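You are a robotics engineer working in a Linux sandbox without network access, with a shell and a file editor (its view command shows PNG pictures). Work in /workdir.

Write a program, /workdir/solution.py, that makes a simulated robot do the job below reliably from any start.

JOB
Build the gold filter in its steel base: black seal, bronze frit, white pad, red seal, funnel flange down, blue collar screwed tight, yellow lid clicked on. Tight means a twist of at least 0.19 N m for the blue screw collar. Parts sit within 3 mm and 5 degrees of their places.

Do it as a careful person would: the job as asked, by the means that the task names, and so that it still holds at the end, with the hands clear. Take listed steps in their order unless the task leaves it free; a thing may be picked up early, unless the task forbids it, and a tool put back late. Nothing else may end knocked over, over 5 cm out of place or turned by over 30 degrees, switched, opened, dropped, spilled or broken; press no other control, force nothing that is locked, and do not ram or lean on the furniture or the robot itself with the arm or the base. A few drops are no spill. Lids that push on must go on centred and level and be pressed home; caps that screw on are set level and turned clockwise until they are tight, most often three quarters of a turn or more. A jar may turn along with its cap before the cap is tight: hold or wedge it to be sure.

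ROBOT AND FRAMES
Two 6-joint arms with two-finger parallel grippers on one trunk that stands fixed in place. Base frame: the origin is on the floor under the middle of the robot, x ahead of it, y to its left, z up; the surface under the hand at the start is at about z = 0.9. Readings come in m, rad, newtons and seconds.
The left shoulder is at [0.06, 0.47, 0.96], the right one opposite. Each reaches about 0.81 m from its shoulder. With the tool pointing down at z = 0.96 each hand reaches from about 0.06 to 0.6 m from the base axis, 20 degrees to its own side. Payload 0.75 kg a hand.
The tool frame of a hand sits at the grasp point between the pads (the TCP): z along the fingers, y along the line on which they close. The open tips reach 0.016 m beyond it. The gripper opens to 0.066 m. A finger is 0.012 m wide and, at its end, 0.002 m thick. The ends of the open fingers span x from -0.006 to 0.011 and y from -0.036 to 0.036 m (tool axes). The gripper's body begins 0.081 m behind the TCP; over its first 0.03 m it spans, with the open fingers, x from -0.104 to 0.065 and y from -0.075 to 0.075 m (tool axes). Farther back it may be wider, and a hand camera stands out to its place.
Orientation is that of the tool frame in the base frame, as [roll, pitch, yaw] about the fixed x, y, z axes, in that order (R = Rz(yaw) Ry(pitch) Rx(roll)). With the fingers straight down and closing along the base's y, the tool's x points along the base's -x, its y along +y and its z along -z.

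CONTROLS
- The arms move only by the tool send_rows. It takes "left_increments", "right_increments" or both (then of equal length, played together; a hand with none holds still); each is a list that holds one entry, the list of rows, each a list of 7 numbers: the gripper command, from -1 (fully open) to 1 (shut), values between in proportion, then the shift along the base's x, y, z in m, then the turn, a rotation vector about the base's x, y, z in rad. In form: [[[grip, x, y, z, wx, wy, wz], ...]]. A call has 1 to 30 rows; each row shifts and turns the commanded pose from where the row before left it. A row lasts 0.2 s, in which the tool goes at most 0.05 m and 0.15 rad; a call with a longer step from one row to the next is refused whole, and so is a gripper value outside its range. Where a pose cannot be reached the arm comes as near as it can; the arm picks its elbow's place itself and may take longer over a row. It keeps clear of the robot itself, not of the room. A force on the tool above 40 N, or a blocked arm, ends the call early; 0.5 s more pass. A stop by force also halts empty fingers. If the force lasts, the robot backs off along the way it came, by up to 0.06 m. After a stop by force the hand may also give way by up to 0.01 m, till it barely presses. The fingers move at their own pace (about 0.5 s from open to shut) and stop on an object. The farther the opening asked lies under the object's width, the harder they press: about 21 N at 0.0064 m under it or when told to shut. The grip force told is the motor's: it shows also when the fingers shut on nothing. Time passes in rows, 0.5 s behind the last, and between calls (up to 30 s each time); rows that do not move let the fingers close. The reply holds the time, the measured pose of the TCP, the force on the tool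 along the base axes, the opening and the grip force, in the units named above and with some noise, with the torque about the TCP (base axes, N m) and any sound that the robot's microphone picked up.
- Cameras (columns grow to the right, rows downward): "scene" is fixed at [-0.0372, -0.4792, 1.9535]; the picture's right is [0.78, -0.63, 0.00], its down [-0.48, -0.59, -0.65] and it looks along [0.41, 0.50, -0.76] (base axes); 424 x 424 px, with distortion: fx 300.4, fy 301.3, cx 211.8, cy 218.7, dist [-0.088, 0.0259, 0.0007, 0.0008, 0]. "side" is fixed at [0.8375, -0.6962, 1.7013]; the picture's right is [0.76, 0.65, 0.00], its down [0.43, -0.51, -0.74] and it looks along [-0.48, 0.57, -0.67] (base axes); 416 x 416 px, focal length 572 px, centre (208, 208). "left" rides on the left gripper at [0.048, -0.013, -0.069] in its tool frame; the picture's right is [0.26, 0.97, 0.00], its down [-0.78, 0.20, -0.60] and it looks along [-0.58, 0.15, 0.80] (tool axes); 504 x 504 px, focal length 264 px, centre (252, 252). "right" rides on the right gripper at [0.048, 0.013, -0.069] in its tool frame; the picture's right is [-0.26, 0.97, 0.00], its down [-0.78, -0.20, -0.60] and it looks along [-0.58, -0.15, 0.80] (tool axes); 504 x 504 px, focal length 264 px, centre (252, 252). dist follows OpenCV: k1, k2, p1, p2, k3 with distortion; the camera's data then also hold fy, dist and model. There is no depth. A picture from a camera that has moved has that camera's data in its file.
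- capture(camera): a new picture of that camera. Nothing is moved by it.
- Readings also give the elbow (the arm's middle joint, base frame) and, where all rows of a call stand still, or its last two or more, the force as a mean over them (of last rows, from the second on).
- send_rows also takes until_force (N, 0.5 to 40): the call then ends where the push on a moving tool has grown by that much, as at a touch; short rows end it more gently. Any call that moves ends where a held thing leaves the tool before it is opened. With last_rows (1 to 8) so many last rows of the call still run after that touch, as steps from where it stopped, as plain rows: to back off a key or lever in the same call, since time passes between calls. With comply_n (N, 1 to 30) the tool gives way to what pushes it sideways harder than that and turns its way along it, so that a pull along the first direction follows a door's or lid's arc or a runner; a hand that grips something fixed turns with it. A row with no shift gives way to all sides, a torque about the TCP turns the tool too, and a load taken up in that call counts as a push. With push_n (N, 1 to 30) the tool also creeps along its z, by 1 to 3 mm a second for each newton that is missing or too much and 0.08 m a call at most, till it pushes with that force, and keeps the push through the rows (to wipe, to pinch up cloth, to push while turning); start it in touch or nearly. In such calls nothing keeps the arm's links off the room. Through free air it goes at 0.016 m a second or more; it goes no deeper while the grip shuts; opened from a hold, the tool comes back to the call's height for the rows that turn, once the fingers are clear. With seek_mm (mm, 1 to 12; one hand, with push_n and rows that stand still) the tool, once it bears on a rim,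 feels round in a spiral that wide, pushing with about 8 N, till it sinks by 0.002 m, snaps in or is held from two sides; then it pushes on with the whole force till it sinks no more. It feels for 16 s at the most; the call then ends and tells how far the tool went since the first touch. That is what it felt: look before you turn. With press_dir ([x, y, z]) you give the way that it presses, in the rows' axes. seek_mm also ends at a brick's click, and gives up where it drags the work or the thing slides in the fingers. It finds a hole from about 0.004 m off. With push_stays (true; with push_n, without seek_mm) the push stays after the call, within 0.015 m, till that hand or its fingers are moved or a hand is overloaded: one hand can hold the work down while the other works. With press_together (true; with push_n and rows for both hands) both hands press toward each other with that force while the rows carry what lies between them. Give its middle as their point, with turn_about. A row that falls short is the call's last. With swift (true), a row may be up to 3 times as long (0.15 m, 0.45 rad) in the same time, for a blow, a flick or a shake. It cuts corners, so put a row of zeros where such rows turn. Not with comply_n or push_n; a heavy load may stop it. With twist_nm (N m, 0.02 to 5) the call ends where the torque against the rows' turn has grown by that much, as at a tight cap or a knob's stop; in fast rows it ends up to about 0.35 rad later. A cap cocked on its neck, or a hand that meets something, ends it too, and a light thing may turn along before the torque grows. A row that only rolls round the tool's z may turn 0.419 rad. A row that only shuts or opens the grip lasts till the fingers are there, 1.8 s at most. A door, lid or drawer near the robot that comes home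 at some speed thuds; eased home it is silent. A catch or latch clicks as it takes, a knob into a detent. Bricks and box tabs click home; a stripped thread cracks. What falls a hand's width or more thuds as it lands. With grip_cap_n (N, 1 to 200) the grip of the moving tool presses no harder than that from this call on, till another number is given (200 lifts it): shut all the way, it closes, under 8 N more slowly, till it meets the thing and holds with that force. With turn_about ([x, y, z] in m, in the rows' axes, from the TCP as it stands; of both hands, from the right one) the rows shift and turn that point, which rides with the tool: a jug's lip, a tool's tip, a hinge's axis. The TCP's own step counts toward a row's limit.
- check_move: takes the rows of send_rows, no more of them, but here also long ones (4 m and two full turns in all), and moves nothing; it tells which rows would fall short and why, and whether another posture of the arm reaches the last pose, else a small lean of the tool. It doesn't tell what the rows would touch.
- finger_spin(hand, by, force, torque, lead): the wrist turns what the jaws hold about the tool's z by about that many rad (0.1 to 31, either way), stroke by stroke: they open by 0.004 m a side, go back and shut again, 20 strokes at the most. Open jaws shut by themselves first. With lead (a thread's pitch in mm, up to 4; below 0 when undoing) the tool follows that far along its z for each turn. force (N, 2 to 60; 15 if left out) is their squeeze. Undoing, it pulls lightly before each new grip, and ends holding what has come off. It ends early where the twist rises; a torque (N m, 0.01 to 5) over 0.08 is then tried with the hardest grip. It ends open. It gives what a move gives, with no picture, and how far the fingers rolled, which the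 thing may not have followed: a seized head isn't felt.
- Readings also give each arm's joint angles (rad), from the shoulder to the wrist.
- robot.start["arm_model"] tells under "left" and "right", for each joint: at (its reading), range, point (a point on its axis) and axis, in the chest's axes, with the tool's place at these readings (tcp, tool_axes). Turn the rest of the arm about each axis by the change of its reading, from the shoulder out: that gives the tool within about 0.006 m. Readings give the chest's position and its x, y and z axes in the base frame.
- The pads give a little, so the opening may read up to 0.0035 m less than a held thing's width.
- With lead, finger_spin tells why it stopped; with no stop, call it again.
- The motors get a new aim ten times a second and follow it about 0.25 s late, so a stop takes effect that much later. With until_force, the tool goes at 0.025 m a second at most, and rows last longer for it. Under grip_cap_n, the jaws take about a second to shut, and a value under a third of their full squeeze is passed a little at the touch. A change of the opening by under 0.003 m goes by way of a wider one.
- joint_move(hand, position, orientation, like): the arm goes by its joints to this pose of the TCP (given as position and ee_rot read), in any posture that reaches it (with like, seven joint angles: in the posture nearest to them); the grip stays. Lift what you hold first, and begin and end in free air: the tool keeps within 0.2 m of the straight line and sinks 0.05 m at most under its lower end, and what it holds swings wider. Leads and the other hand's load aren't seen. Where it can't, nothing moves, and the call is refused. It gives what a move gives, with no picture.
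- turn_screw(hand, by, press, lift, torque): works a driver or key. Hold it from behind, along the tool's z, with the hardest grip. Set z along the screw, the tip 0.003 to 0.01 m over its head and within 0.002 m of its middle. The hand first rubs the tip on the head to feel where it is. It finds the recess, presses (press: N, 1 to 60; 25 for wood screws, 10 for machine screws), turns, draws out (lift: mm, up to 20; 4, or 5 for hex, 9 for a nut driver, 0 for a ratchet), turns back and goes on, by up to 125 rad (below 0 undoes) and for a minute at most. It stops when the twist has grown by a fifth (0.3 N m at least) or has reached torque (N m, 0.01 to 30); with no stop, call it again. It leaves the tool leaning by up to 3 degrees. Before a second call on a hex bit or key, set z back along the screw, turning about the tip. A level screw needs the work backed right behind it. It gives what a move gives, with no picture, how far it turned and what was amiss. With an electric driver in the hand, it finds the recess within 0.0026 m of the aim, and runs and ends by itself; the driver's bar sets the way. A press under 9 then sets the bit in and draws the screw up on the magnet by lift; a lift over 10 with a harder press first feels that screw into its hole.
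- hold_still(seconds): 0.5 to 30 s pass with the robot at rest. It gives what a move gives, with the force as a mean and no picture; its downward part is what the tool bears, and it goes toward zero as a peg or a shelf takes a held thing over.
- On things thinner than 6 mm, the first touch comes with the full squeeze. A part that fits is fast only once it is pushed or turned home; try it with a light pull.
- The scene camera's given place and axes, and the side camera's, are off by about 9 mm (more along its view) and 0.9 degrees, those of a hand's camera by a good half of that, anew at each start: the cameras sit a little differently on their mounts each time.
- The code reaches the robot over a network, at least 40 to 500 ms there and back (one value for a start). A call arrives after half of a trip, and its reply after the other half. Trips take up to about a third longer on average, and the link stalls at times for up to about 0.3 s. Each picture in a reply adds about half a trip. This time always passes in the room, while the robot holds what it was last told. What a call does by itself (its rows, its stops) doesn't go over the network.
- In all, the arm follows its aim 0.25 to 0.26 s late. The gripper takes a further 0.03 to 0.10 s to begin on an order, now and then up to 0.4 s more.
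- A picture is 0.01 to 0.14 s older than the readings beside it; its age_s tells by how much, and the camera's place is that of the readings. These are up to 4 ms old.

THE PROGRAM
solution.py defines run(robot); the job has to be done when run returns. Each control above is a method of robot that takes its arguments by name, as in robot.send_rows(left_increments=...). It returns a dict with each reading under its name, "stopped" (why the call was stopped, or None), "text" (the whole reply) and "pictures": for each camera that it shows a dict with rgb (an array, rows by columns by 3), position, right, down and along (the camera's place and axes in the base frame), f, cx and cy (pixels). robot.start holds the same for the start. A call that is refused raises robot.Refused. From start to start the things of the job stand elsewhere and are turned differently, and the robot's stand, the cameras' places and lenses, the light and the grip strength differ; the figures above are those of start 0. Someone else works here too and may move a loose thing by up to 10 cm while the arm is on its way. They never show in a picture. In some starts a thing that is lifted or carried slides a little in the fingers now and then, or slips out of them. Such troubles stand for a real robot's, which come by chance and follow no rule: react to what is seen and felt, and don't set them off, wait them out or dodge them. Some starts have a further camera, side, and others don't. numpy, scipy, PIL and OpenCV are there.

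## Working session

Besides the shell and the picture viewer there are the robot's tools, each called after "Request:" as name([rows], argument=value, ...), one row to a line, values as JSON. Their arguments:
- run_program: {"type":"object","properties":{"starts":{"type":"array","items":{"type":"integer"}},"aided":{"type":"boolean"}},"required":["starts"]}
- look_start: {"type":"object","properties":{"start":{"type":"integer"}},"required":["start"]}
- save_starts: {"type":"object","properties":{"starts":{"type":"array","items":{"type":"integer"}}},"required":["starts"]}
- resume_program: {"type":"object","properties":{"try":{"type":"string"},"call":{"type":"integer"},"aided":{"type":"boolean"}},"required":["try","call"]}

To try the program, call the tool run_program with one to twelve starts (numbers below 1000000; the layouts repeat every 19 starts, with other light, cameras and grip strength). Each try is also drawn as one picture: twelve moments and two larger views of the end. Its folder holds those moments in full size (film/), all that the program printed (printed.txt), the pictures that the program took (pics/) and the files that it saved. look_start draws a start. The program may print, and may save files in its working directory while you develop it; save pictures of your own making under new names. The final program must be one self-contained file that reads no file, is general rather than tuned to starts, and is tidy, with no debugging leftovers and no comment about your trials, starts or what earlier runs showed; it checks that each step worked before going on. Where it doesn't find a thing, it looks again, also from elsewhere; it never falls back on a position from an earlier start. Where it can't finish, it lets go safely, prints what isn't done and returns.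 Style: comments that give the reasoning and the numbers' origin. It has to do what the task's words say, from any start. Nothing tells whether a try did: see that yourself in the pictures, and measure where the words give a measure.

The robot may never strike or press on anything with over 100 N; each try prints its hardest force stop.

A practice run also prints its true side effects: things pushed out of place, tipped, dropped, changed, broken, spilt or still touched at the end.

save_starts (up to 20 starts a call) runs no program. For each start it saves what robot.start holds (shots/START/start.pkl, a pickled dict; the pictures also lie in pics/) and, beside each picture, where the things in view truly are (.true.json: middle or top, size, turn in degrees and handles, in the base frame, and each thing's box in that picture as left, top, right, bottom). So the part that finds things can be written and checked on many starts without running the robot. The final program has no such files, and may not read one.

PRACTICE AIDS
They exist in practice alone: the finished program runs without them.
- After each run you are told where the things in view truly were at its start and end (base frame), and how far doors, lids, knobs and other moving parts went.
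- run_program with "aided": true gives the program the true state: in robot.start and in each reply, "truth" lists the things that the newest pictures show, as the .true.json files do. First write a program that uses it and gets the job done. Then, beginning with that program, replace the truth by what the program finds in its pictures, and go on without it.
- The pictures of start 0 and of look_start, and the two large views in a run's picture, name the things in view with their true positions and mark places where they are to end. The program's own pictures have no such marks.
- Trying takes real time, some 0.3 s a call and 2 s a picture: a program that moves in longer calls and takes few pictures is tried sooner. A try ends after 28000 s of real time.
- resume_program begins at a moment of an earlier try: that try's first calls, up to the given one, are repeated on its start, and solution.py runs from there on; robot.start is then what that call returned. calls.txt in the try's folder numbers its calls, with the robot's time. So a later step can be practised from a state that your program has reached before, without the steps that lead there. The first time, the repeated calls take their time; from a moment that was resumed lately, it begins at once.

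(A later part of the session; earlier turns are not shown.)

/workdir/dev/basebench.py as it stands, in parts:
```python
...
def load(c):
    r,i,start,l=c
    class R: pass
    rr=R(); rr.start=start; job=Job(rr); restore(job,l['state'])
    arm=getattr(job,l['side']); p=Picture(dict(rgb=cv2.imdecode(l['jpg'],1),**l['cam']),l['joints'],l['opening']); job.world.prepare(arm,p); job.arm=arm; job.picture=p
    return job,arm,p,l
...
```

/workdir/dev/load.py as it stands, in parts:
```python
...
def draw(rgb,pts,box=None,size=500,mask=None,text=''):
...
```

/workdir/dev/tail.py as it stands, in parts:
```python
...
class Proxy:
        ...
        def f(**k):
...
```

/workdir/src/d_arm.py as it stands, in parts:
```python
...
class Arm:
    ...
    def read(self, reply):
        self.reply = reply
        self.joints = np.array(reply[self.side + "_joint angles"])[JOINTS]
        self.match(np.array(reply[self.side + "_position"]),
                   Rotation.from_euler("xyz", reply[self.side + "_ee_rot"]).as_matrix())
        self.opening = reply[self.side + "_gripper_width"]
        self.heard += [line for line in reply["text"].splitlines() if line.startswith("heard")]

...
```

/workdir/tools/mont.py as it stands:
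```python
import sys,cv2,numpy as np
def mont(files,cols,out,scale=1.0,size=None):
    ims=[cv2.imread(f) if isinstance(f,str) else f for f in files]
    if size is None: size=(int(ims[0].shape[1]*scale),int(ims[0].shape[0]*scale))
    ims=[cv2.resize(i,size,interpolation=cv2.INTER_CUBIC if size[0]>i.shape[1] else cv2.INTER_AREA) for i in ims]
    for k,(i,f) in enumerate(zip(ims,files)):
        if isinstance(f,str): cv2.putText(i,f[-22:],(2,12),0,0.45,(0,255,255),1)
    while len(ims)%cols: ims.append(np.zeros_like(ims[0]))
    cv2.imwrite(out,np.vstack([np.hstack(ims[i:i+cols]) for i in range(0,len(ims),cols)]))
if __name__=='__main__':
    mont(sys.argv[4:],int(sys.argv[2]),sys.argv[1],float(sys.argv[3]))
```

```bash
cd /workdir; grep -E "^  \[(12[0-5]|25[3-8]|34[2-7])\] L" runs/051_start29/detail.txt | cut -c1-130 | uniq | tail -22; grep -E "^  \[(19[3-7])\] L" runs/051_start207/detail.txt | cut -c1-130 | tail -4; grep -E "^   \[(5[0-6])\]" runs/051_start29/detail.txt | cut -c1-150; grep -E "^  \[(3[7-9]|40)\] L" runs/051_start83/detail.txt | cut -c1-60 | head -3
```

```text
  [342] L108 r collar      view 1.00 sup 0.10 surp 0.3 [0.6 0.  0.4] [ 2.6 -0.8]  TRUE [0.408, -0.38, 0.91] yaw 152.0 tilt 0
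  [342] L108 r collar      view 1.00 sup 0.07 surp 3.1 [-14.7   6.8  -2.6] [-10.    4.7]  TRUE [0.408, -0.38, 0.91] yaw 152.0 tilt
  [342] L108 r collar      view 1.00 sup 0.10 surp 2.6 [-7.5 12.4  1.5] [0.9 5.1]  TRUE [0.408, -0.38, 0.91] yaw 152.0 tilt 0
  [342] L108 r collar      view 1.00 sup 0.05 surp 0.7 [ 0.2 -1.9 -3.1] [ 2.2 -0.8]  TRUE [0.408, -0.38, 0.91] yaw 152.0 tilt 0
  [342] L108 r collar      view 1.00 sup 0.07 surp 1.1 [ 1.4  1.  -1.1] [ 5.9 -8.5]  TRUE [0.408, -0.38, 0.91] yaw 152.0 tilt 0
  [342] L108 r collar      view 1.00 sup 0.08 surp 0.7 [-0.2 -0.3 -2.2] [-4.2  3.3]  TRUE [0.408, -0.38, 0.91] yaw 152.0 tilt 0
  [342] L108 r collar      view 1.00 sup 0.08 surp 0.7 [ 0.4 -0.  -3.2] [-2.9  2.1]  TRUE [0.408, -0.38, 0.91] yaw 152.0 tilt 0
  [342] L108 r collar      view 1.00 sup 0.10 surp 1.8 [-8.8 -4.7  0.5] [ 4.3 -0.9]  TRUE [0.408, -0.38, 0.91] yaw 152.0 tilt 0
  [342] L108 r collar      view 1.00 sup 0.07 surp 0.4 [-0.8 -0.3  0.8] [-1.9 -2. ]  TRUE [0.408, -0.38, 0.91] yaw 152.0 tilt 0
  [345] L109 r collar      view 1.00 sup 0.05 surp 0.2 [-0.  -0.6 -0.3] [0.  0.1]  TRUE [0.408, -0.38, 0.91] yaw 152.0 tilt 0
  [345] L109 r collar      view 1.00 sup 0.20 surp 2.4 [17.1 -6.2  9.4] [1.7 1.8]  TRUE [0.408, -0.38, 0.91] yaw 152.0 tilt 0
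  [345] L109 r collar      view 0.83 sup 0.25 surp 13.6 [ 46.6 -23.8  35.1] [2.1 4.9]  TRUE [0.408, -0.38, 0.91] yaw 152.0 tilt 0
  [345] L109 r collar      view 0.84 sup 0.27 surp 13.5 [ 45.4 -22.6  36.7] [2.  4.4]  TRUE [0.408, -0.38, 0.91] yaw 152.0 tilt 0
  [345] L109 r red seal    view 0.00 sup 0.00 surp 0.0 [0. 0. 0.] [0. 0.]  TRUE [0.446, 0.124, 0.916] yaw -97.0 tilt 0
  [345] L109 r bronze frit view 0.00 sup 0.00 surp 0.0 [0. 0. 0.] [0. 0.]  TRUE [0.436, 0.053, 0.917] yaw -97.0 tilt 0
  [345] L109 r lid         view 1.00 sup 0.92 surp 0.4 [ 0.4 -1.1 -1. ] [-0.2 -0. ]  TRUE [0.365, -0.219, 0.906] yaw -41.0 tilt 0
  [345] L109 r black seal  view 0.00 sup 0.00 surp 0.0 [0. 0. 0.] [0. 0.]  TRUE [0.365, 0.062, 0.916] yaw -97.0 tilt 0
  [345] L109 r base        view 0.63 sup 0.97 surp 0.4 [-0.1 -0.1 -0.3] [-0.1  0. ]  TRUE [0.341, -0.081, 0.93] yaw -80.0 tilt 0
  [345] L109 r white pad   view 0.00 sup 0.00 surp 0.0 [0. 0. 0.] [0. 0.]  TRUE [0.374, 0.134, 0.916] yaw -97.0 tilt 0
  [345] L109 r funnel      view 0.39 sup 0.90 surp 0.7 [-0.3  0.4  0.4] [ 0. -0.]  TRUE [0.281, -0.21, 0.93] yaw -19.0 tilt 0
  [347] L110 r collar      view 0.61 sup 0.03 surp 0.2 [0.1 0.2 0.7] [ 0.2 -0.1]  TRUE [0.408, -0.38, 0.91] yaw 152.0 tilt 0
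  [347] L110 r collar      view 0.70 sup 0.11 surp 3.4 [-3.  22.5  7.9] [1.9 0.4]  TRUE [0.408, -0.38, 0.91] yaw 152.0 tilt 0
  [195] L60 r funnel      view 1.00 sup 0.47 surp 3.2 [-0.2 -9.5 -0.3] [-1.3 -0.9]  TRUE [0.338, -0.256, 0.921] yaw -158.0 tilt 93
  [195] L60 r funnel      view 1.00 sup 0.48 surp 4.2 [-6.6 -6.5 23.6] [-0.1 -1.2]  TRUE [0.338, -0.256, 0.921] yaw -158.0 tilt 93
  [197] L61 r funnel      view 0.64 sup 0.14 surp 3.6 [-9.3 -5.9  3.3] [-1.2  1.2]  TRUE [0.338, -0.256, 0.921] yaw -158.0 tilt 93
  [197] L61 r funnel      view 0.82 sup 0.37 surp 5.8 [ -4.7 -22.9   6.1] [ 0.8 -0.5]  TRUE [0.338, -0.256, 0.921] yaw -158.0 tilt
   [51] send_rows r 5  p [0.3678, -0.2367, 0.9448] F [-0.6, -0.6, 1.0] Mz -0.05 w 0.0657
   [52] send_rows r 4  p [0.367, -0.2372, 0.9229] F [1.3, -2.1, 14.7] Mz 0.29 w 0.0651
   [54] send_rows r 5  p [0.3674, -0.2368, 0.9229] F [-0.6, -4.9, 15.9] Mz 0.33 w 0.0655
   [56] send_rows r 5  p [0.3678, -0.2366, 0.9228] F [1.0, -5.8, 17.4] Mz 0.44 w 0.0659
  [40] L12 r collar      view 1.00 sup 0.98 surp 0.4 [-0.3  
  [40] L12 r red seal    view 0.00 sup 0.00 surp 0.0 [0. 0. 
  [40] L12 r bronze frit view 0.00 sup 0.00 surp 0.0 [0. 0. 
```

```bash
cd /workdir; grep -E "^  \[(11[6-9]|12[0-5]|25[3-8])\] L.* (lid|collar) " runs/051_start29/detail.txt | cut -c1-100 | uniq | tail -22; python - <<'E'
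exec(open('/workdir/dev/load.py').read())
def get(run): return pickle.load(open(f'/workdir/runs/{run}/log.pkl','rb'))['looks']
ims=[]
L=get('051_start29')
def add(L,i,name,full=False,best=True):
    l=L[i]; F=[f for f in l['fits'] if f['name']==name]; f=max(F,key=lambda f:f['support']) if F else None
    ims.append(draw(cv2.imdecode(l['jpg'],1),[f['pixels']] if f else [],box=(252,252,504) if full or not f else None,size=400,text=f"L{i} c{l['n']} {f and round(f['support'],2)}"))
for n,name in ((125,'lid'),(258,'collar')): add(L,max(i for i,l in enumerate(L) if l['n']<=n),name)
add(L,107,'collar',True); add(L,108,'collar',True)
L=get('051_start207'); add(L,59,'funnel'); add(L,60,'funnel'); add(L,61,'funnel',True)
L=get('051_start83'); add(L,12,'lid',True)
mont(ims,4,'/workdir/view/a.png')
E
```

```text
  [118] L35 r collar      view 1.00 sup 0.95 surp 0.3 [ 0.3 -0.8 -0.2] [-0.1  0.1]  TRUE [0.312, -0.
  [118] L35 r lid         view 1.00 sup 0.83 surp 1.0 [ 1.  -1.2 -1.1] [-0.1 -0.2]  TRUE [0.426, -0.
  [120] L36 r lid         view 1.00 sup 0.70 surp 1.1 [-2.6  1.1  2.7] [-0.1 -0.2]  TRUE [0.426, -0.
  [120] L36 r lid         view 1.00 sup 0.70 surp 0.6 [-2.6  1.1  2.7] [-0.1 -0.2]  TRUE [0.426, -0.
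  [122] L37 r lid         view 1.00 sup 0.66 surp 0.4 [-0.   0.3  0.2] [ 0.1 -0. ]  TRUE [0.426, -0.
  [122] L37 r lid         view 1.00 sup 0.66 surp 0.2 [-0.   0.3  0.2] [ 0.1 -0. ]  TRUE [0.426, -0.
  [125] L38 r lid         view 1.00 sup 0.43 surp 0.9 [ 0.1 -0.3  0.7] [ 0.1 -0.1]  TRUE [0.426, -0.
  [125] L38 r lid         view 1.00 sup 0.44 surp 0.4 [ 0.1 -0.3  0.7] [ 0.2 -0.1]  TRUE [0.426, -0.
  [254] L79 r collar      view 1.00 sup 0.65 surp 0.7 [0.3 0.2 0.2] [ 0.  -0.2]  TRUE [0.364, -0.405
  [254] L79 r collar      view 1.00 sup 0.67 surp 0.2 [0.3 0.2 0.1] [ 0.  -0.2]  TRUE [0.364, -0.405
  [258] L80 r collar      view 0.91 sup 0.51 surp 1.6 [0.5 0.4 0.5] [0.  0.2]  TRUE [0.364, -0.405, 
  [258] L80 r collar      view 0.91 sup 0.52 surp 0.8 [0.4 0.4 0.5] [0.  0.4]  TRUE [0.364, -0.405, 
```

View /workdir/view/a.png

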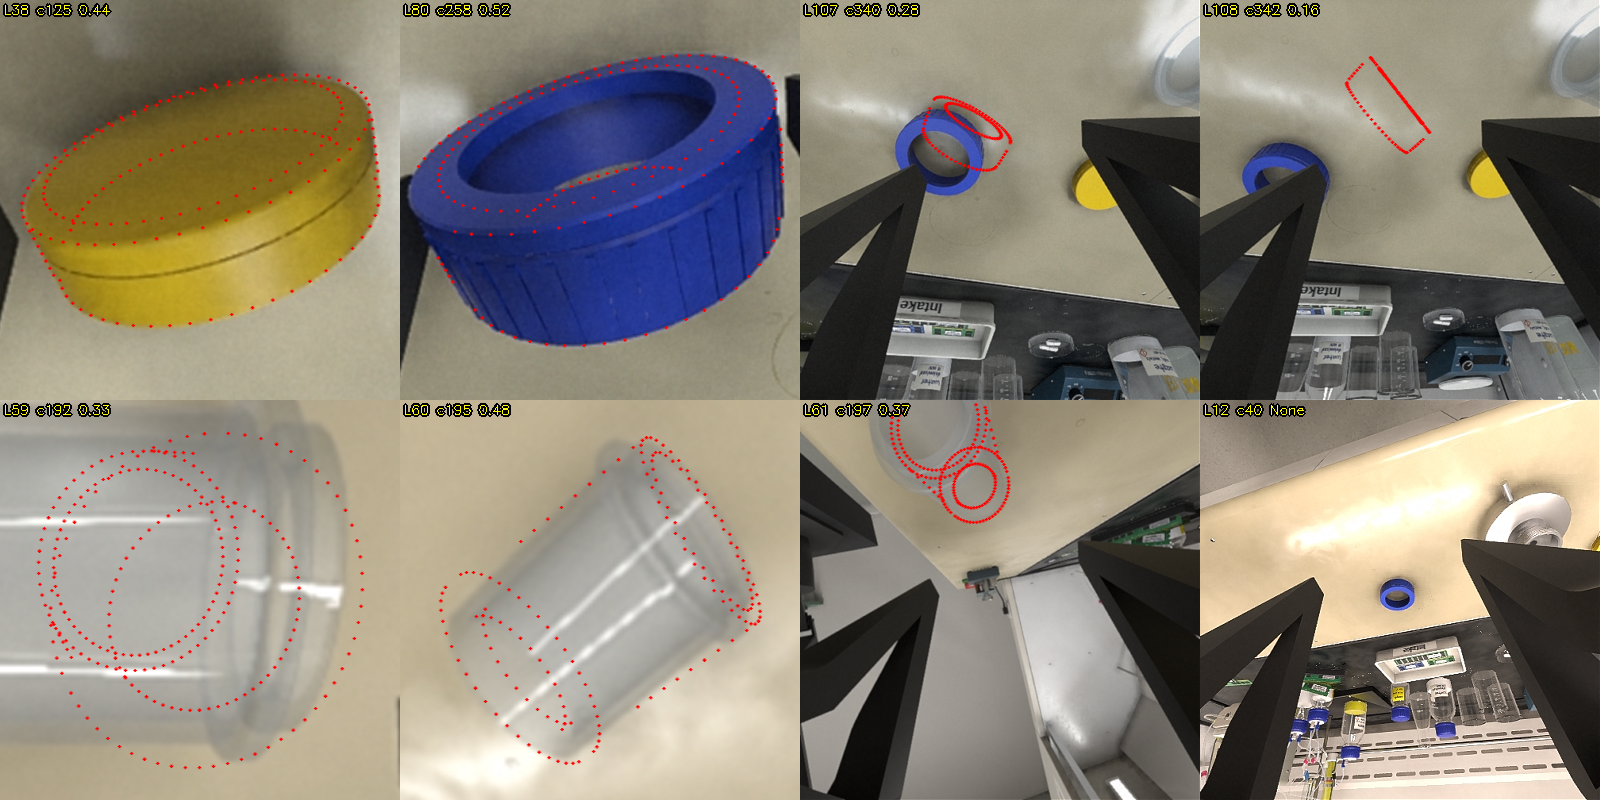

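```bash
cd /workdir; cp -r src /tmp/src_051; wc -l src/*.py; ls runs | tail -5; cat src/f_job.py
```

```text
   59 src/a_head.py
   97 src/b_shapes.py
  407 src/c_vision.py
  233 src/d_arm.py
  212 src/e_world.py
  423 src/f_job.py
  475 src/g_steps.py
 1906 total
050_start83
050_start84
051_start207
051_start29
051_start83

# ---------------------------------------------------------------- finding, picking and carrying

SEARCH_ORDER = COLOURFUL + ("black seal", "base", "white pad", "funnel")     # the surest first
VIEWING = BENCH + 0.21           # from this height a hand's camera takes in about 0.4 m of the bench
# Further views, as (y, the hand's tilt in degrees): along the bench, and towards its back and its front.
VIEWS = [(0.02, 20), (0.2, 15), (-0.07, 20), (-0.26, 15),
         (-0.18, 28), (-0.34, 0), (-0.1, -5), (0.1, -5), (0.12, 28), (0.26, 5)]

# Each part is gripped at its middle: its width there, and the point of the tool that goes there.
# The tips cannot follow a disc into the well, so the deeper the grip, the farther it falls; 6.5 mm from the tips
# leaves it room to slide. Beside the lid they reach down to 2.5 mm over the bench.
GRIPS = {name: (37 * MM, np.array([3.5, 0, 9.5]) * MM) for name in DISCS}
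GRIPS["funnel"] = (40 * MM, np.array([3.5, 0, 10]) * MM)
GRIPS["collar"] = (57 * MM, np.array([3.5, 0, 11]) * MM)
GRIPS["lid"] = (47 * MM, np.array([4.5, 0, 12.5]) * MM)
SQUEEZE = 20                     # N: firm, and within what the weakest gripper gives
TIP_MIDDLE, TIP_CORNER = np.array([(3.5, 0, 16), (7.5, 0, 16)]) * MM      # a tilted fingertip is lowest at its corner
TILTS = np.arange(0, 53, 4) * DEG            # of the hand; beyond these, its camera would come down on the bench
# The tilt at which a quarter turn begins, by whether the part is upside down: at both ends the hand clears the bench.
TURNING_TILTS = {True: 46 * DEG, False: 54 * DEG}


def block(x, y, z):
    """Points all over a box with these bounds (mm), at most 15 mm apart."""
    steps = [np.linspace(low, high, int((high - low) / 15) + 2) for low, high in (x, y, z)]
    return np.stack(np.meshgrid(*steps), -1).reshape(-1, 3) * MM


# Points to keep clear of things: the open fingers, their rail, the cameras' brackets across it, and the wrist.
HAND = np.vstack([finger_points(np.linspace(a, b, 8), side, FULL_OPENING)
                  for side in (1, -1) for a, b in ((TIP_OUTER, (26, 40, -55)), (TIP_FAR, (-30, 38, -62)))]
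                 + [block((-40, 35), (-75, 75), (-125, -81)), block((-104, 65), (-30, 30), (-125, -81)),
                    block((-45, 45), (-40, 40), (-190, -140))])


class Handler:
    """Finding, picking and carrying."""

    def __init__(self, robot):
        self.robot = robot
        self.heard = []                  # the microphone's reports
        self.right, self.left = Arm(robot, "right", self.heard), Arm(robot, "left", self.heard)
        self.arms = [self.right, self.left]
        self.world = World(self.arms)
        self.things = self.world.things
        self.base = self.things["base"]
        self.arm = None                  # the one at work
        self.picture = None              # its latest
        self.source = None               # where the held part's middle was, and the hand's axes there
        self.tilt = None                 # the hand's tilt
        self.post = None                 # the corner of the hood that the hands must stay clear of
        self.searches = 0

    # -- looking

    def look(self, *things, **options):
        """Takes a picture and tracks these parts in it. Returns which of them were seen."""
        self.picture = self.arm.capture()
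        self.world.prepare(self.arm, self.picture)
        return [self.track(thing, **options) for thing in things]

    def measure(self, thing, **options):
        return self.world.measure(self.arm, self.picture, thing, **options)

    def track(self, thing, **options):
        return self.world.track(self.arm, self.picture, thing, **options)

    def take_stock(self, picture):
        """Tracks or discovers every loose part in a view from above."""
        self.picture = picture
        self.world.prepare(self.arm, picture)
        for name in SEARCH_ORDER:
            thing = self.things[name]
            if thing.holder is None and not (thing.known and self.track(thing, in_view=0.7)):
                self.world.discover(self.arm, picture, thing)

    def view_from(self, y, tilt):
        self.call(self.left if y > 0 else self.right)
        self.rise()
        axes = tool_axes(0, tilt * DEG)
        # Each search looks from another height than the one before, so that glare and clutter fall elsewhere.
        height = VIEWING - 0.025 * (self.searches % 3)
        self.arm.go(self.raised(np.array([0.33, y, height]), axes, self.cruise(), 0.25), axes)

    def survey(self):
        for y in (-0.16, 0.1):
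            self.view_from(y, 10)
            arm = self.arm
            picture = arm.capture(at_rest=True)
            first = Picture(self.robot.start["pictures"][arm.side], arm.last_seen_from, picture.opening)
            arm.mount = fit_mount([picture, first], *arm.given_mount)
            self.take_stock(first)
            self.take_stock(picture)
            arm.bench = find_bench(picture)[0]
        self.post = find_post(picture)
        self.sweep(list(self.things.values()), VIEWS)

    def sweep(self, wanted, views):
        """Looks over the bench from one place after another until these parts are found."""
        for view in views:
            if all(thing.known for thing in wanted):
                return
            self.view_from(*view)
            self.take_stock(self.arm.capture())
        self.searches += 1

    def find_again(self, thing):
        """Looks for a lost part near the hand first, then all over the bench. Returns whether it was found."""
        y = np.clip(self.arm.pose()[0][1], -0.3, 0.25)
        self.sweep([thing], [(y, 10), (y, -8)] + sorted(VIEWS, key=lambda view: abs(view[0] - y)))
        return thing.known

    # -- getting about

    def held(self):
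        return next((thing for thing in self.things.values() if thing.holder is self.arm), None)

    def cruise(self):
        """The tool's height for crossing the bench: what hangs lowest stays 35 mm over the tallest part."""
        standing = [thing for thing in self.things.values() if thing.known and thing.holder not in self.arms]
        tallest = max([BENCH + RIM] + [thing.middle()[2] + thing.shape.sag(thing.pose()[1]) for thing in standing])
        held = self.held()
        hang = self.arm.pose()[0][2] - held.middle()[2] + held.shape.sag(held.pose()[1]) if held else 0
        return tallest + 0.035 + max(hang, 0.02)

    def park(self):
        place = np.array([0.24, 0.38 if self.arm is self.left else -0.38, BENCH + 0.24])
        self.rise()
        self.arm.go(place, tool_axes(self.arm.heading(place), 0))

    def arms_by_readiness(self):
        return sorted(self.arms, key=lambda arm: arm is not self.arm)

    def call(self, arm):
        """One arm works at a time; the other waits at its side."""
        if self.arm is not arm:
            self.arm = self.left if arm is self.right else self.right
            self.park()
            self.arm = arm

    def raised(self, place, axes, height, bend=0.5):
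        """The tool's place at this height over another, drawn in towards the shoulder till the elbow has this bend."""
        inward = unit((self.arm.shoulder - place) * (1, 1, 0))
        for back in np.arange(0, 0.2, 0.01):
            above = np.r_[place[:2], max(height, place[2])] + inward * back
            joints = self.arm.solve(above, axes, near=self.arm.posture(above, axes))
            if joints is not None and joints[ELBOW] > bend:
                return above
        raise Setback(f"the {self.arm.side} arm cannot get above {np.round(place, 3)}")

    def way_up(self):
        """The stops from here to the height for crossing, straight up at first."""
        (place, axes), cruise = self.arm.pose(), self.cruise()
        return [(self.raised(place, axes, height), axes) for height in (min(place[2] + 0.04, cruise), cruise)
                if place[2] < cruise - 0.01]

    def through(self, stops, pace=0.03):
        path = []
        for stop in stops:
            path += self.arm.line(*stop, pace=pace, start=path[-1] if path else None)
        self.arm.follow(path)

    def rise(self):
        self.through(self.way_up())

    def travel(self, place, axes, height):
        """Over everything to the given height above a pose of the tool."""
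        if np.linalg.norm(rotvec(axes @ self.arm.pose()[1].T)) > 85 * DEG:
            # The shortest way of so wide a turn may lead the wrist past its limits.
            plain = tool_axes(self.arm.heading(place), 0)
            self.through(self.way_up() + [(self.raised(place, plain, self.cruise()), plain)])
        goal = self.raised(place, axes, height)
        stops = [(goal, axes)]
        if flat(goal - self.arm.pose()[0]) > 0.03:
            stops = self.way_up() + [(self.raised(place, axes, self.cruise()), axes)] + stops
        self.through(stops)

    # -- planning a grip

    def assembly(self):
        return [thing for thing in self.things.values() if self.base in (thing, thing.holder)]

    def clearance(self, place, axes, but):
        """How far the hand stays from the other parts and the hood's post at this pose."""
        points = place + HAND @ axes.T
        least = 1.0 if self.post is None else (self.post - points[:, :2]).max(1).min()
        for thing in self.things.values():
            if thing.known and thing not in but:
                at = thing.pose()[0]
                # The base's spout stands out to 72 mm, in a direction that is not tracked.
                for radius, top in ([(0.072, 0.018), (0.05, 0.028), (0.024, RIM)] if thing is self.base
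                                    else [(thing.shape.radius, thing.shape.height)]):
                    beside, over = np.linalg.norm((points - at)[:, :2], axis=1) - radius, points[:, 2] - at[2] - top
                    least = min(least, np.maximum(beside, over).min())
        return least

    def strain(self, arm, places, axes, point, but):
        """What speaks against bringing a point of the tool to these places, which lie over one another."""
        postures = [arm.solve(place, axes, point, arm.posture(place, axes)) for place in places]
        bend = min(0 if joints is None else joints[ELBOW] for joints in postures)
        # An elbow bent by 0.55 rad has 2 cm of reach in hand; under 0.85 rad, fine moves grow coarse.
        if bend < 0.55:
            return np.inf
        place = places[0] - axes @ point
        failed = sum(flat(at - place) < 0.04 and angle(turned[:, 1], axes[:, 1]) < 25 * DEG for at, turned in arm.shunned)
        return 1.5 * max(0, 0.85 - bend) + 100 * max(0, 0.015 - self.clearance(place, axes, but)) + 2 * failed

    def best_heading(self, arm, places, tilt, point, but, lean=np.eye(3)):
        """(cost, heading) for bringing a point of the tool to these places, with the hand leaning as the part does."""
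        best = (np.inf, None)
        for swerve in np.array([0, 15, -15, 30, -30, 50, -50, 75, -75]) * DEG:
            if abs(swerve) / 4 < best[0]:
                heading = arm.heading(places[0]) + swerve
                axes = lean @ tool_axes(heading, tilt)
                # Across a slope, the lower finger would meet the bench.
                cost = abs(swerve) / 4 + 3 * abs(axes[2, 1]) + self.strain(arm, places, axes, point, but)
                if cost < best[0]:
                    best = (cost, heading)
        return best

    def heading_at_base(self, arm, thing, tilt, heights):
        places = [self.base.pose((0, 0, z + thing.shape.height / 2))[0] for z in heights]
        return self.best_heading(arm, places, tilt, GRIPS[thing.name][1], self.assembly() + [thing])

    def plan(self, thing, heights):
        """Arm, tilt and heading to pick a part with, so that its underside can then be at these heights over the base.

        The part has to stay level, so the tilt that the farther of the two places needs holds for both.
        """
        places = [thing.middle(), thing.middle() + UP * 0.03]
        best = (np.inf, None)
        for arm in self.arms:
            for tilt in TILTS:
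                cost = tilt + 2 * tilt ** 2 + (arm is not self.arm) * 0.05
                if cost < best[0]:
                    cost += self.heading_at_base(arm, thing, tilt, heights)[0]
                if cost < best[0]:
                    extra, heading = self.best_heading(arm, places, tilt, GRIPS[thing.name][1], [thing], thing.lean())
                    if cost + extra < best[0]:
                        best = (cost + extra, (arm, tilt, heading))
        if best[1] is None:
            raise Trouble(f"neither arm reaches both the {thing.name} and the base")
        return best[1]

    # -- picking

    def approach(self, thing, arm, axes):
        """Brings an open hand over a part, ready for a grip with these axes."""
        self.call(arm)
        arm.grip = OPEN
        self.travel(thing.middle() - axes @ GRIPS[thing.name][1], axes, thing.middle()[2] + 0.08)

    def planned_grip(self, thing, heights):
        arm, self.tilt, heading = self.plan(thing, heights)
        return arm, thing.lean() @ tool_axes(heading, self.tilt)

    def study(self, thing, heights):
        """Finds how a fallen part lies. In any one picture, its mirror image about the line of sight fits as well."""
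        def suppose(axes):
            self.world.put(thing, middle - thing.shape.to_middle(axes), axes, 5 * MM, 5 * MM, 10 * DEG)
            return self.measure(thing)

        def merit(axes):
            fit = suppose(axes)
            elsewhere = np.mean([search(picture, thing.shape, fit.place, fit.axes, 10, 0.015)[0] for picture in pictures])
            # An upside-down lid has all the edges of an upright one and as many again, so their number counts too.
            return fit.merit() + elsewhere + 0.1 * restful(fit.axes) + 0.3 * np.log(1 + fit.count)

        pictures = [self.picture]
        thing.place, thing.axes = thing.middle() - UP * thing.shape.height / 2, np.eye(3)
        for _ in range(2):
            self.approach(thing, *self.planned_grip(thing, heights))
            self.look()
            middle = thing.middle()
            self.world.accept(self.arm, self.picture, suppose(max(thing.lies, key=merit)))
            pictures.append(self.picture)
        thing.lies = UPRIGHT

    def pick(self, thing, heights):
        """Takes a part up, with a grip that can bring it to these heights over the base."""
        if thing.lies is not UPRIGHT:
            self.study(thing, heights)
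        if thing.upset():
            self.turn_over(thing)
            raise Setback("it had to be turned over")
        self.take(thing, *self.planned_grip(thing, heights))

    def take(self, thing, arm, axes):
        """Grips a part with the hand set like this, and lifts it."""
        def target():
            if not self.look(thing)[0]:
                thing.lose()
                raise Setback("it is not where it was")
            return thing.middle()

        width, point = GRIPS[thing.name]
        self.approach(thing, arm, axes)
        top = UP * thing.shape.sag(thing.axes)
        self.world.doubt(thing, 1 * MM, 0.3 * MM, 0.2 * DEG)
        arm.go(target() + top + UP * 0.02, axes, point, pace=0.02)
        place = target()
        fallen = (thing.name in DISCS and abs(thing.place[2] - BENCH - PEDESTAL) > 4 * MM
                  and angle(thing.axes[:, 2], UP) < 15 * DEG)
        if fallen:
            point = TIP_CORNER
        arm.settle(place + top + UP * 0.012, axes, point, 1.5 * MM, 5 * MM)
        arm.go(place, axes, point, pace=0.008)
        for _ in range(4):
            place = target()
            miss = place - arm.pose(point)[0]
            if flat(miss) < 1.2 * MM and abs(miss[2]) < (1.0 if thing.name in DISCS else 2.0) * MM:
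                break
            arm.settle(place, axes, point, 1.0 * MM, 0.9 * MM)
        if fallen:
            # Off its post, a disc leaves no room under it: the tips have to rest on what it lies on.
            arm.press(2, 2)
        self.source = (place, axes)
        arm.set_grip(SHUT, grip_cap_n=SQUEEZE)
        if not arm.holds(width):
            thing.lose()
            raise Setback("the fingers missed it")
        arm.width = width
        # The fingers draw the part into their middle.
        at, turned = arm.pose()
        drawn = turned[:, 1] * ((place - at) @ turned[:, 1])
        self.world.put(thing, thing.place - drawn, thing.axes, 1 * MM, 1 * MM, 3 * DEG, arm)
        arm.shift(UP * 0.025, pace=0.008)
        self.look()
        self.check_hold(thing)

    def check_hold(self, thing):
        """Finds the part in the fingers, in the latest picture. It may have slid or pivoted between the pads.

        A slide along the line of sight hardly spoils the old pose's fit, so both guesses are always tried.
        """
        world = self.world
        self.picture.unmask()            # the camera looks between the fingers, so they hide nothing that they hold
        world.doubt(thing, 0.15 * MM, 0.15 * MM, 0.4 * DEG)
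        stayed, sure = self.measure(thing), world.P.copy()
        world.doubt(thing, 3 * MM, 3 * MM, 8 * DEG)
        pivot = thing.axes[1, :2]
        fit = self.measure(thing, tilts=[pivot * turn * DEG for turn in (0, 8, -8, 16, -16)])
        slid = fit.support >= stayed.support and np.linalg.norm(fit.place - stayed.place) > 1.5 * MM
        if stayed.support > fit.support - 0.1 and stayed.surprise < 4 and not slid:
            fit, world.P = stayed, sure
        # A third of a seal's edges lie black on black and may not show at all.
        if fit.support < 0.42 or fit.in_view < 0.15:
            raise Setback("it is not seen in the fingers")
        world.accept(self.arm, self.picture, fit)

    def level_axes(self, thing, heading):
        """The tool's axes that set the held part's axis upright, along the base's."""
        axes = tool_axes(heading, self.tilt)
        return rot(swing(axes @ thing.axes[:, 2], self.base.axes[:, 2])) @ axes

    def set_down(self, thing, place, axes):
        """Sets the held part down with its middle here. It may have slid in the fingers, so the last of it goes by touch."""
        tool = place - axes @ (thing.place + thing.shape.to_middle(thing.axes))
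        self.travel(tool, axes, tool[2] + 0.025)
        self.arm.go(tool + UP * 0.008, axes, pace=0.008)
        self.arm.press(2)
        self.arm.set_grip(OPEN)
        thing.lose()

    # -- righting a part

    def free_spots(self):
        """Places before the right arm with 50 mm of bare bench all round, the nearest to its shoulder first."""
        self.view_from(-0.2, 10)
        self.take_stock(self.arm.capture())
        grid = np.insert(np.mgrid[0.25:0.55:0.03, -0.4:0.05:0.03].reshape(2, -1).T, 2, BENCH, 1)
        patch = np.array([rot(UP * turn)[:, 0] * r for turn in np.arange(0, 360, 15) * DEG for r in (0.02, 0.035, 0.05)])
        pixels = self.picture.project(grid[:, None] + patch)
        bare = self.picture.shows(pixels) & like_bench(self.picture.colour_at(pixels), find_bench(self.picture)[0])
        return sorted(grid[bare.mean(1) > 0.95], key=lambda spot: flat(spot - self.right.shoulder))

    def plan_turn(self, thing, spots):
        """Arm and axes for the grip on an upset part, and the place and the axes for setting it down.

        Between a hand that is tilted forward and one that is tilted back, the part makes a quarter turn. Where the arm
        cannot make that grip, the part is only brought to a place and a heading where the right arm can.
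        """
        def choices(arm):
            return arm.heading(thing.middle()) + np.arange(-120, 121, 20) * DEG

        def cost(arm, place, heading, tilt):
            swerve = angle(rot(UP * heading)[:, 0], rot(UP * arm.heading(place))[:, 0])
            if swerve > 125 * DEG:
                return np.inf
            return swerve / 4 + self.strain(arm, [place, place + UP * 0.03], tool_axes(heading, tilt), point, [thing])

        def towards_foot(axes):
            return np.arctan2(-axes[1, 2], -axes[0, 2])

        point, upside_down = GRIPS[thing.name][1], thing.axes[2, 2] < -0.5
        forward = TURNING_TILTS[upside_down]
        for first, last in ((forward, forward - 90 * DEG), (0, 0), (30 * DEG, 30 * DEG), (forward, forward)):
            for arm in self.arms:
                headings = (choices(arm) if upside_down else
                            towards_foot(thing.axes) + np.array([0] if last < 0 else [0, np.pi]))
                spent, heading = min((cost(arm, thing.middle(), heading, first), heading) for heading in headings)
                grip = tool_axes(heading, first)
                best = (np.inf, None)
                for spot in spots if np.isfinite(spent) else ():
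                    for heading in choices(arm):
                        after = tool_axes(heading, last) @ grip.T @ thing.axes
                        place = spot + UP * thing.shape.sag(after)
                        spent = cost(arm, place, heading, last)
                        if spent < best[0] and after[2, 2] < 0.5:
                            spent += cost(self.right, place, towards_foot(after) if after[2, 2] > -0.5 else heading,
                                          TURNING_TILTS[after[2, 2] < -0.5])
                        if spent < best[0]:
                            best = (spent, (arm, grip, place, tool_axes(heading, last)))
                if best[1] is not None:
                    return best[1]
        raise Trouble(f"the {thing.name} cannot be set upright")

    def turn_over(self, thing):
        """One step towards setting a part upright. It may rock or roll when let go, so it is then looked for anew."""
        arm, grip, place, axes = self.plan_turn(thing, self.free_spots())
        self.take(thing, arm, grip)
        self.set_down(thing, place, axes)
```

```bash
cd /workdir; cat src/e_world.py
```

```text
# ---------------------------------------------------------------- what is where

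OFFSET_SPREAD = 2.0 * DEG        # per joint: the hand is "2 to 6 degrees" from its reading
FLEX_SPREAD = 0.45 * DEG         # per joint: what is left when lasting offsets are fitted over many postures
TICK_SPREAD = 0.0005             # rad: the encoders count in steps of 0.0015
FIT_FLOOR = np.diag(np.repeat([0.15 * MM, 0.15 * DEG], [3, 2]) ** 2)     # no single fit is trusted more


class Thing:
    """A part: the middle of its underside and its axes, in the frame of its holder (a hand, the base, or none)."""

    def __init__(self, name, index):
        self.name, self.shape, self.index = name, SHAPES[name], index
        self.place, self.axes = np.zeros(3), np.eye(3)
        self.holder, self.known = None, False
        self.level = (BENCH + PEDESTAL * (name in DISCS), 0.5 * MM)      # where to look for it, and the doubt
        self.lies = UPRIGHT              # the ways in which it may lie

    def lose(self):
        """Forgets the part's place. It may now lie on the bench or on something low, and any way if it has fallen."""
        if self.holder is not None or self.shape.height < self.shape.radius:
            self.lies = LEANING if self.name in DISCS else ANY_WAY       # a disc's two sides are alike
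        self.holder, self.known = None, False
        self.level = (BENCH + PEDESTAL / 2 * (self.name in DISCS), 8 * MM)

    def upset(self):
        """Whether the part lies on its side or upside down."""
        return self.pose()[1][2, 2] < 0.5

    def lean(self):
        """The turn from standing upright to how the part leans; none if it is upset."""
        return rot(swing(UP, self.pose()[1][:, 2]) * (not self.upset()))

    def middle(self):
        return self.pose(UP * self.shape.height / 2)[0]

    def pose(self, point=(0, 0, 0)):
        """Where a point of the part is in the robot's base frame, and the part's axes."""
        place = self.place + self.axes @ point
        if self.holder is None:
            return place, self.axes
        at, turned = self.holder.pose(place)
        return at, turned @ self.axes


class World:
    """A Kalman filter over both arms' joint errors and each part's place and tilt."""

    def __init__(self, arms):
        self.arms = arms
        self.offsets = {arm: 12 * k + np.arange(6) for k, arm in enumerate(arms)}
        self.things = {name: Thing(name, 12 * len(arms) + 5 * k + np.arange(5)) for k, name in enumerate(SHAPES)}
        self.base = self.things["base"]
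        spread = np.tile(np.repeat([OFFSET_SPREAD, FLEX_SPREAD], 6), len(arms))
        self.P = np.diag(np.r_[spread, np.zeros(5 * len(SHAPES))] ** 2)

    def put(self, thing, place, axes, sideways, upright, tilt, holder=None):
        """Starts a part's estimate afresh at this pose (base frame), with these doubts."""
        if holder is not None:
            at, turned = holder.pose()
            place, axes = (place - at) @ turned, turned.T @ axes
        thing.place, thing.axes, thing.holder, thing.known = np.array(place), np.array(axes), holder, True
        self.P[thing.index, :] = self.P[:, thing.index] = 0
        self.doubt(thing, sideways, upright, tilt)

    def doubt(self, thing, sideways, upright, tilt):
        self.P[thing.index, thing.index] += np.array([sideways, sideways, upright, tilt, tilt]) ** 2

    def prepare(self, arm, picture):
        """Lets the flex drift with the move since the arm's last picture, and places the camera."""
        moved = np.linalg.norm(picture.joints - arm.last_seen_from)
        arm.last_seen_from = picture.joints
        kept = np.exp(-(moved / 0.8) ** 2)
        flex = self.offsets[arm] + 6
        arm.flex = arm.flex * kept
        self.P[flex, :] *= kept
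        self.P[:, flex] *= kept
        self.P[flex, flex] += (1 - kept ** 2) * FLEX_SPREAD ** 2 + TICK_SPREAD ** 2
        mask_fingers(picture, arm.mount)
        self.aim(arm, picture)

    @staticmethod
    def aim(arm, picture):
        place, axes = arm.true(picture.joints)[:2]
        picture.eye, picture.axes = place + axes @ arm.mount[0], axes @ arm.mount[1]

    def laden(self, thing):
        """The part's shape, partly hidden by what sits on it."""
        shape = thing.shape.held if thing.holder in self.arms else thing.shape
        for other in self.things.values():
            if other.holder is thing:
                shape = shape.carrying(other.shape, other.place[2])
        return shape

    def others(self, thing):
        """The shapes and poses of the other parts that may hide it."""
        place = thing.pose()[0]
        near = [(other.shape, *other.pose()) for other in self.things.values() if other.known
                and thing not in (other, other.holder) and not (other.name in DISCS and other.holder is self.base)]
        return [item for item in near if flat(item[1] - place) < 0.15]

    def sensitivity(self, arm, picture, thing):
        """How the part's pose, as this camera sees it, changes with the filter's state."""
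        place, axes = thing.pose()

        def turning(spins, pivots):
            return np.hstack([np.cross(spins, place - pivots), spins @ axes[:, :2]]).T

        H = np.zeros((5, len(self.P)))
        H[:, thing.index] = np.eye(5)
        holder = thing.holder
        if holder is not None:
            H[:3, thing.index[:3]] = holder.pose()[1]
        if isinstance(holder, Thing):
            H[:3, holder.index[:3]] = np.eye(3)
            H[:, holder.index[3:]] = turning(holder.axes.T[:2], holder.place)
        if holder is not arm:
            H[:, self.offsets[arm]] = H[:, self.offsets[arm] + 6] = -turning(*arm.true(picture.joints)[2:])
        return H

    def measure(self, arm, picture, thing, tilts=((0, 0),), hint=None, hops=0):
        """The best fit of a part near its expected pose, or near a hinted place. The filter is left as it is.

        Glare and neighbouring circles can hold a fit a few millimetres off; hops are further starts round the best so far.
        """
        place, axes = thing.pose()
        H = self.sensitivity(arm, picture, thing)
        S = H @ self.P @ H.T + FIT_FLOOR
        sight = place - picture.eye
        distance = np.linalg.norm(sight)
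        sideways = np.eye(3) - np.outer(sight, sight) / distance ** 2
        across = 3 * np.sqrt(np.linalg.eigvalsh(sideways @ S[:3, :3] @ sideways)[-1]) * picture.f / distance
        along = 3 * np.sqrt(sight @ S[:3, :3] @ sight) / distance
        shape, others = self.laden(thing), self.others(thing) if hint is None else ()
        # Only the bench is a known background; a part in the hand or on the base may lie against anything.
        lenience = 0 if thing.holder is None else 0.5
        fits = []
        for tilt in tilts:
            best = hint if hint is not None else search(picture, shape, place, tilted(axes, tilt),
                                                        np.clip(across, 3, 45), min(along, 0.12 * distance), others)[1]
            start = np.r_[best - place, tilt + S[3:, :3] @ np.linalg.solve(S[:3, :3], best - place)]
            fits.append(Fit(picture, shape, place, axes, S, start, others, lenience))
        if hint is None and np.linalg.norm(best - place) > 1.5 * MM:
            fits.append(Fit(picture, shape, place, axes, S, np.zeros(5), others, lenience))
        fit = max(fits, key=Fit.merit)
        for hop in np.random.default_rng(0).multivariate_normal(np.zeros(5), S / 4, hops):
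            start = fit.correction + hop
            start[:3] = search(picture, shape, place + start[:3], tilted(axes, start[3:]), 5, 0, others)[1] - place
            fit = max(fit, Fit(picture, shape, place, axes, S, start, others, lenience), key=Fit.merit)
        fit.sensitivity, fit.expected = H, S
        return fit

    def accept(self, arm, picture, fit):
        gain = self.P @ fit.sensitivity.T @ np.linalg.inv(fit.expected)
        self.P -= gain @ (fit.expected - fit.covariance) @ gain.T
        self.P = (self.P + self.P.T) / 2
        step = gain @ fit.correction
        for each, index in self.offsets.items():
            each.offset, each.flex = each.offset + step[index], each.flex + step[index + 6]
        for thing in self.things.values():
            thing.place, thing.axes = thing.place + step[thing.index[:3]], tilted(thing.axes, step[thing.index[3:]])
        self.aim(arm, picture)

    def track(self, arm, picture, thing, in_view=0.35, support=0.58, **options):
        """Looks for a part where it is expected, and learns from it if it is there."""
        fit = self.measure(arm, picture, thing, **options)
        if not options and fit.in_view > in_view and fit.support < 0.75:
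            # In a new posture the arm may flex by more than it usually does, which would spoil the fit.
            sure, flex = self.P.copy(), self.offsets[arm] + 6
            self.P[flex, flex] += (2 * FLEX_SPREAD) ** 2
            wider = self.measure(arm, picture, thing, hops=30)
            if wider.merit(in_view) > max(fit.support + 0.15, support + 0.1):
                fit = wider
            else:
                self.P = sure
        seen = fit.merit(in_view) > support
        if seen:
            self.accept(arm, picture, fit)
        return seen

    def in_line_with_work(self, eye, point):
        """Whether what is seen at this point may lie in the well or on the parts that stand in it."""
        if not self.base.known:
            return False
        mounted = [thing for thing in self.things.values() if thing.holder is self.base]
        top = max([RIM] + [thing.place[2] + thing.shape.height for thing in mounted])
        axis = np.array([self.base.pose((0, 0, z))[0] for z in np.linspace(WELL_FLOOR, top, 8)])
        return np.linalg.norm(np.cross(axis - eye, unit(point - eye)), axis=1).min() < 0.02

    def discover(self, arm, picture, thing):
        """Looks for a loose part all over the picture."""
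        level, level_doubt = thing.level
        # The base's well or the collar's hole can pass for a part that has no colour of its own.
        taken = [other for other in self.things.values() if other.known and other is not thing
                 and other.holder is None and thing.name not in COLOURFUL]
        shape, was_known = self.laden(thing), thing.known
        lies = UPRIGHT if was_known else thing.lies
        for place, axes in candidates(picture, shape, level, lies)[:4]:
            ray = place + shape.to_middle(axes) - picture.eye
            if thing is not self.base and self.in_line_with_work(picture.eye, picture.eye + ray):
                continue
            lying = picture.eye + ray * (level + shape.sag(axes) - picture.eye[2]) / ray[2] - shape.to_middle(axes)
            if any(flat(lying - other.place) < 0.8 * (shape.radius + other.shape.radius) for other in taken):
                continue
            if not was_known:
                self.put(thing, lying, axes, 0.01, level_doubt, (0.2 if lies is UPRIGHT else 10) * DEG)
            if self.track(arm, picture, thing, 0.7, hint=place):
                return True
            thing.known = was_known
        return False
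```

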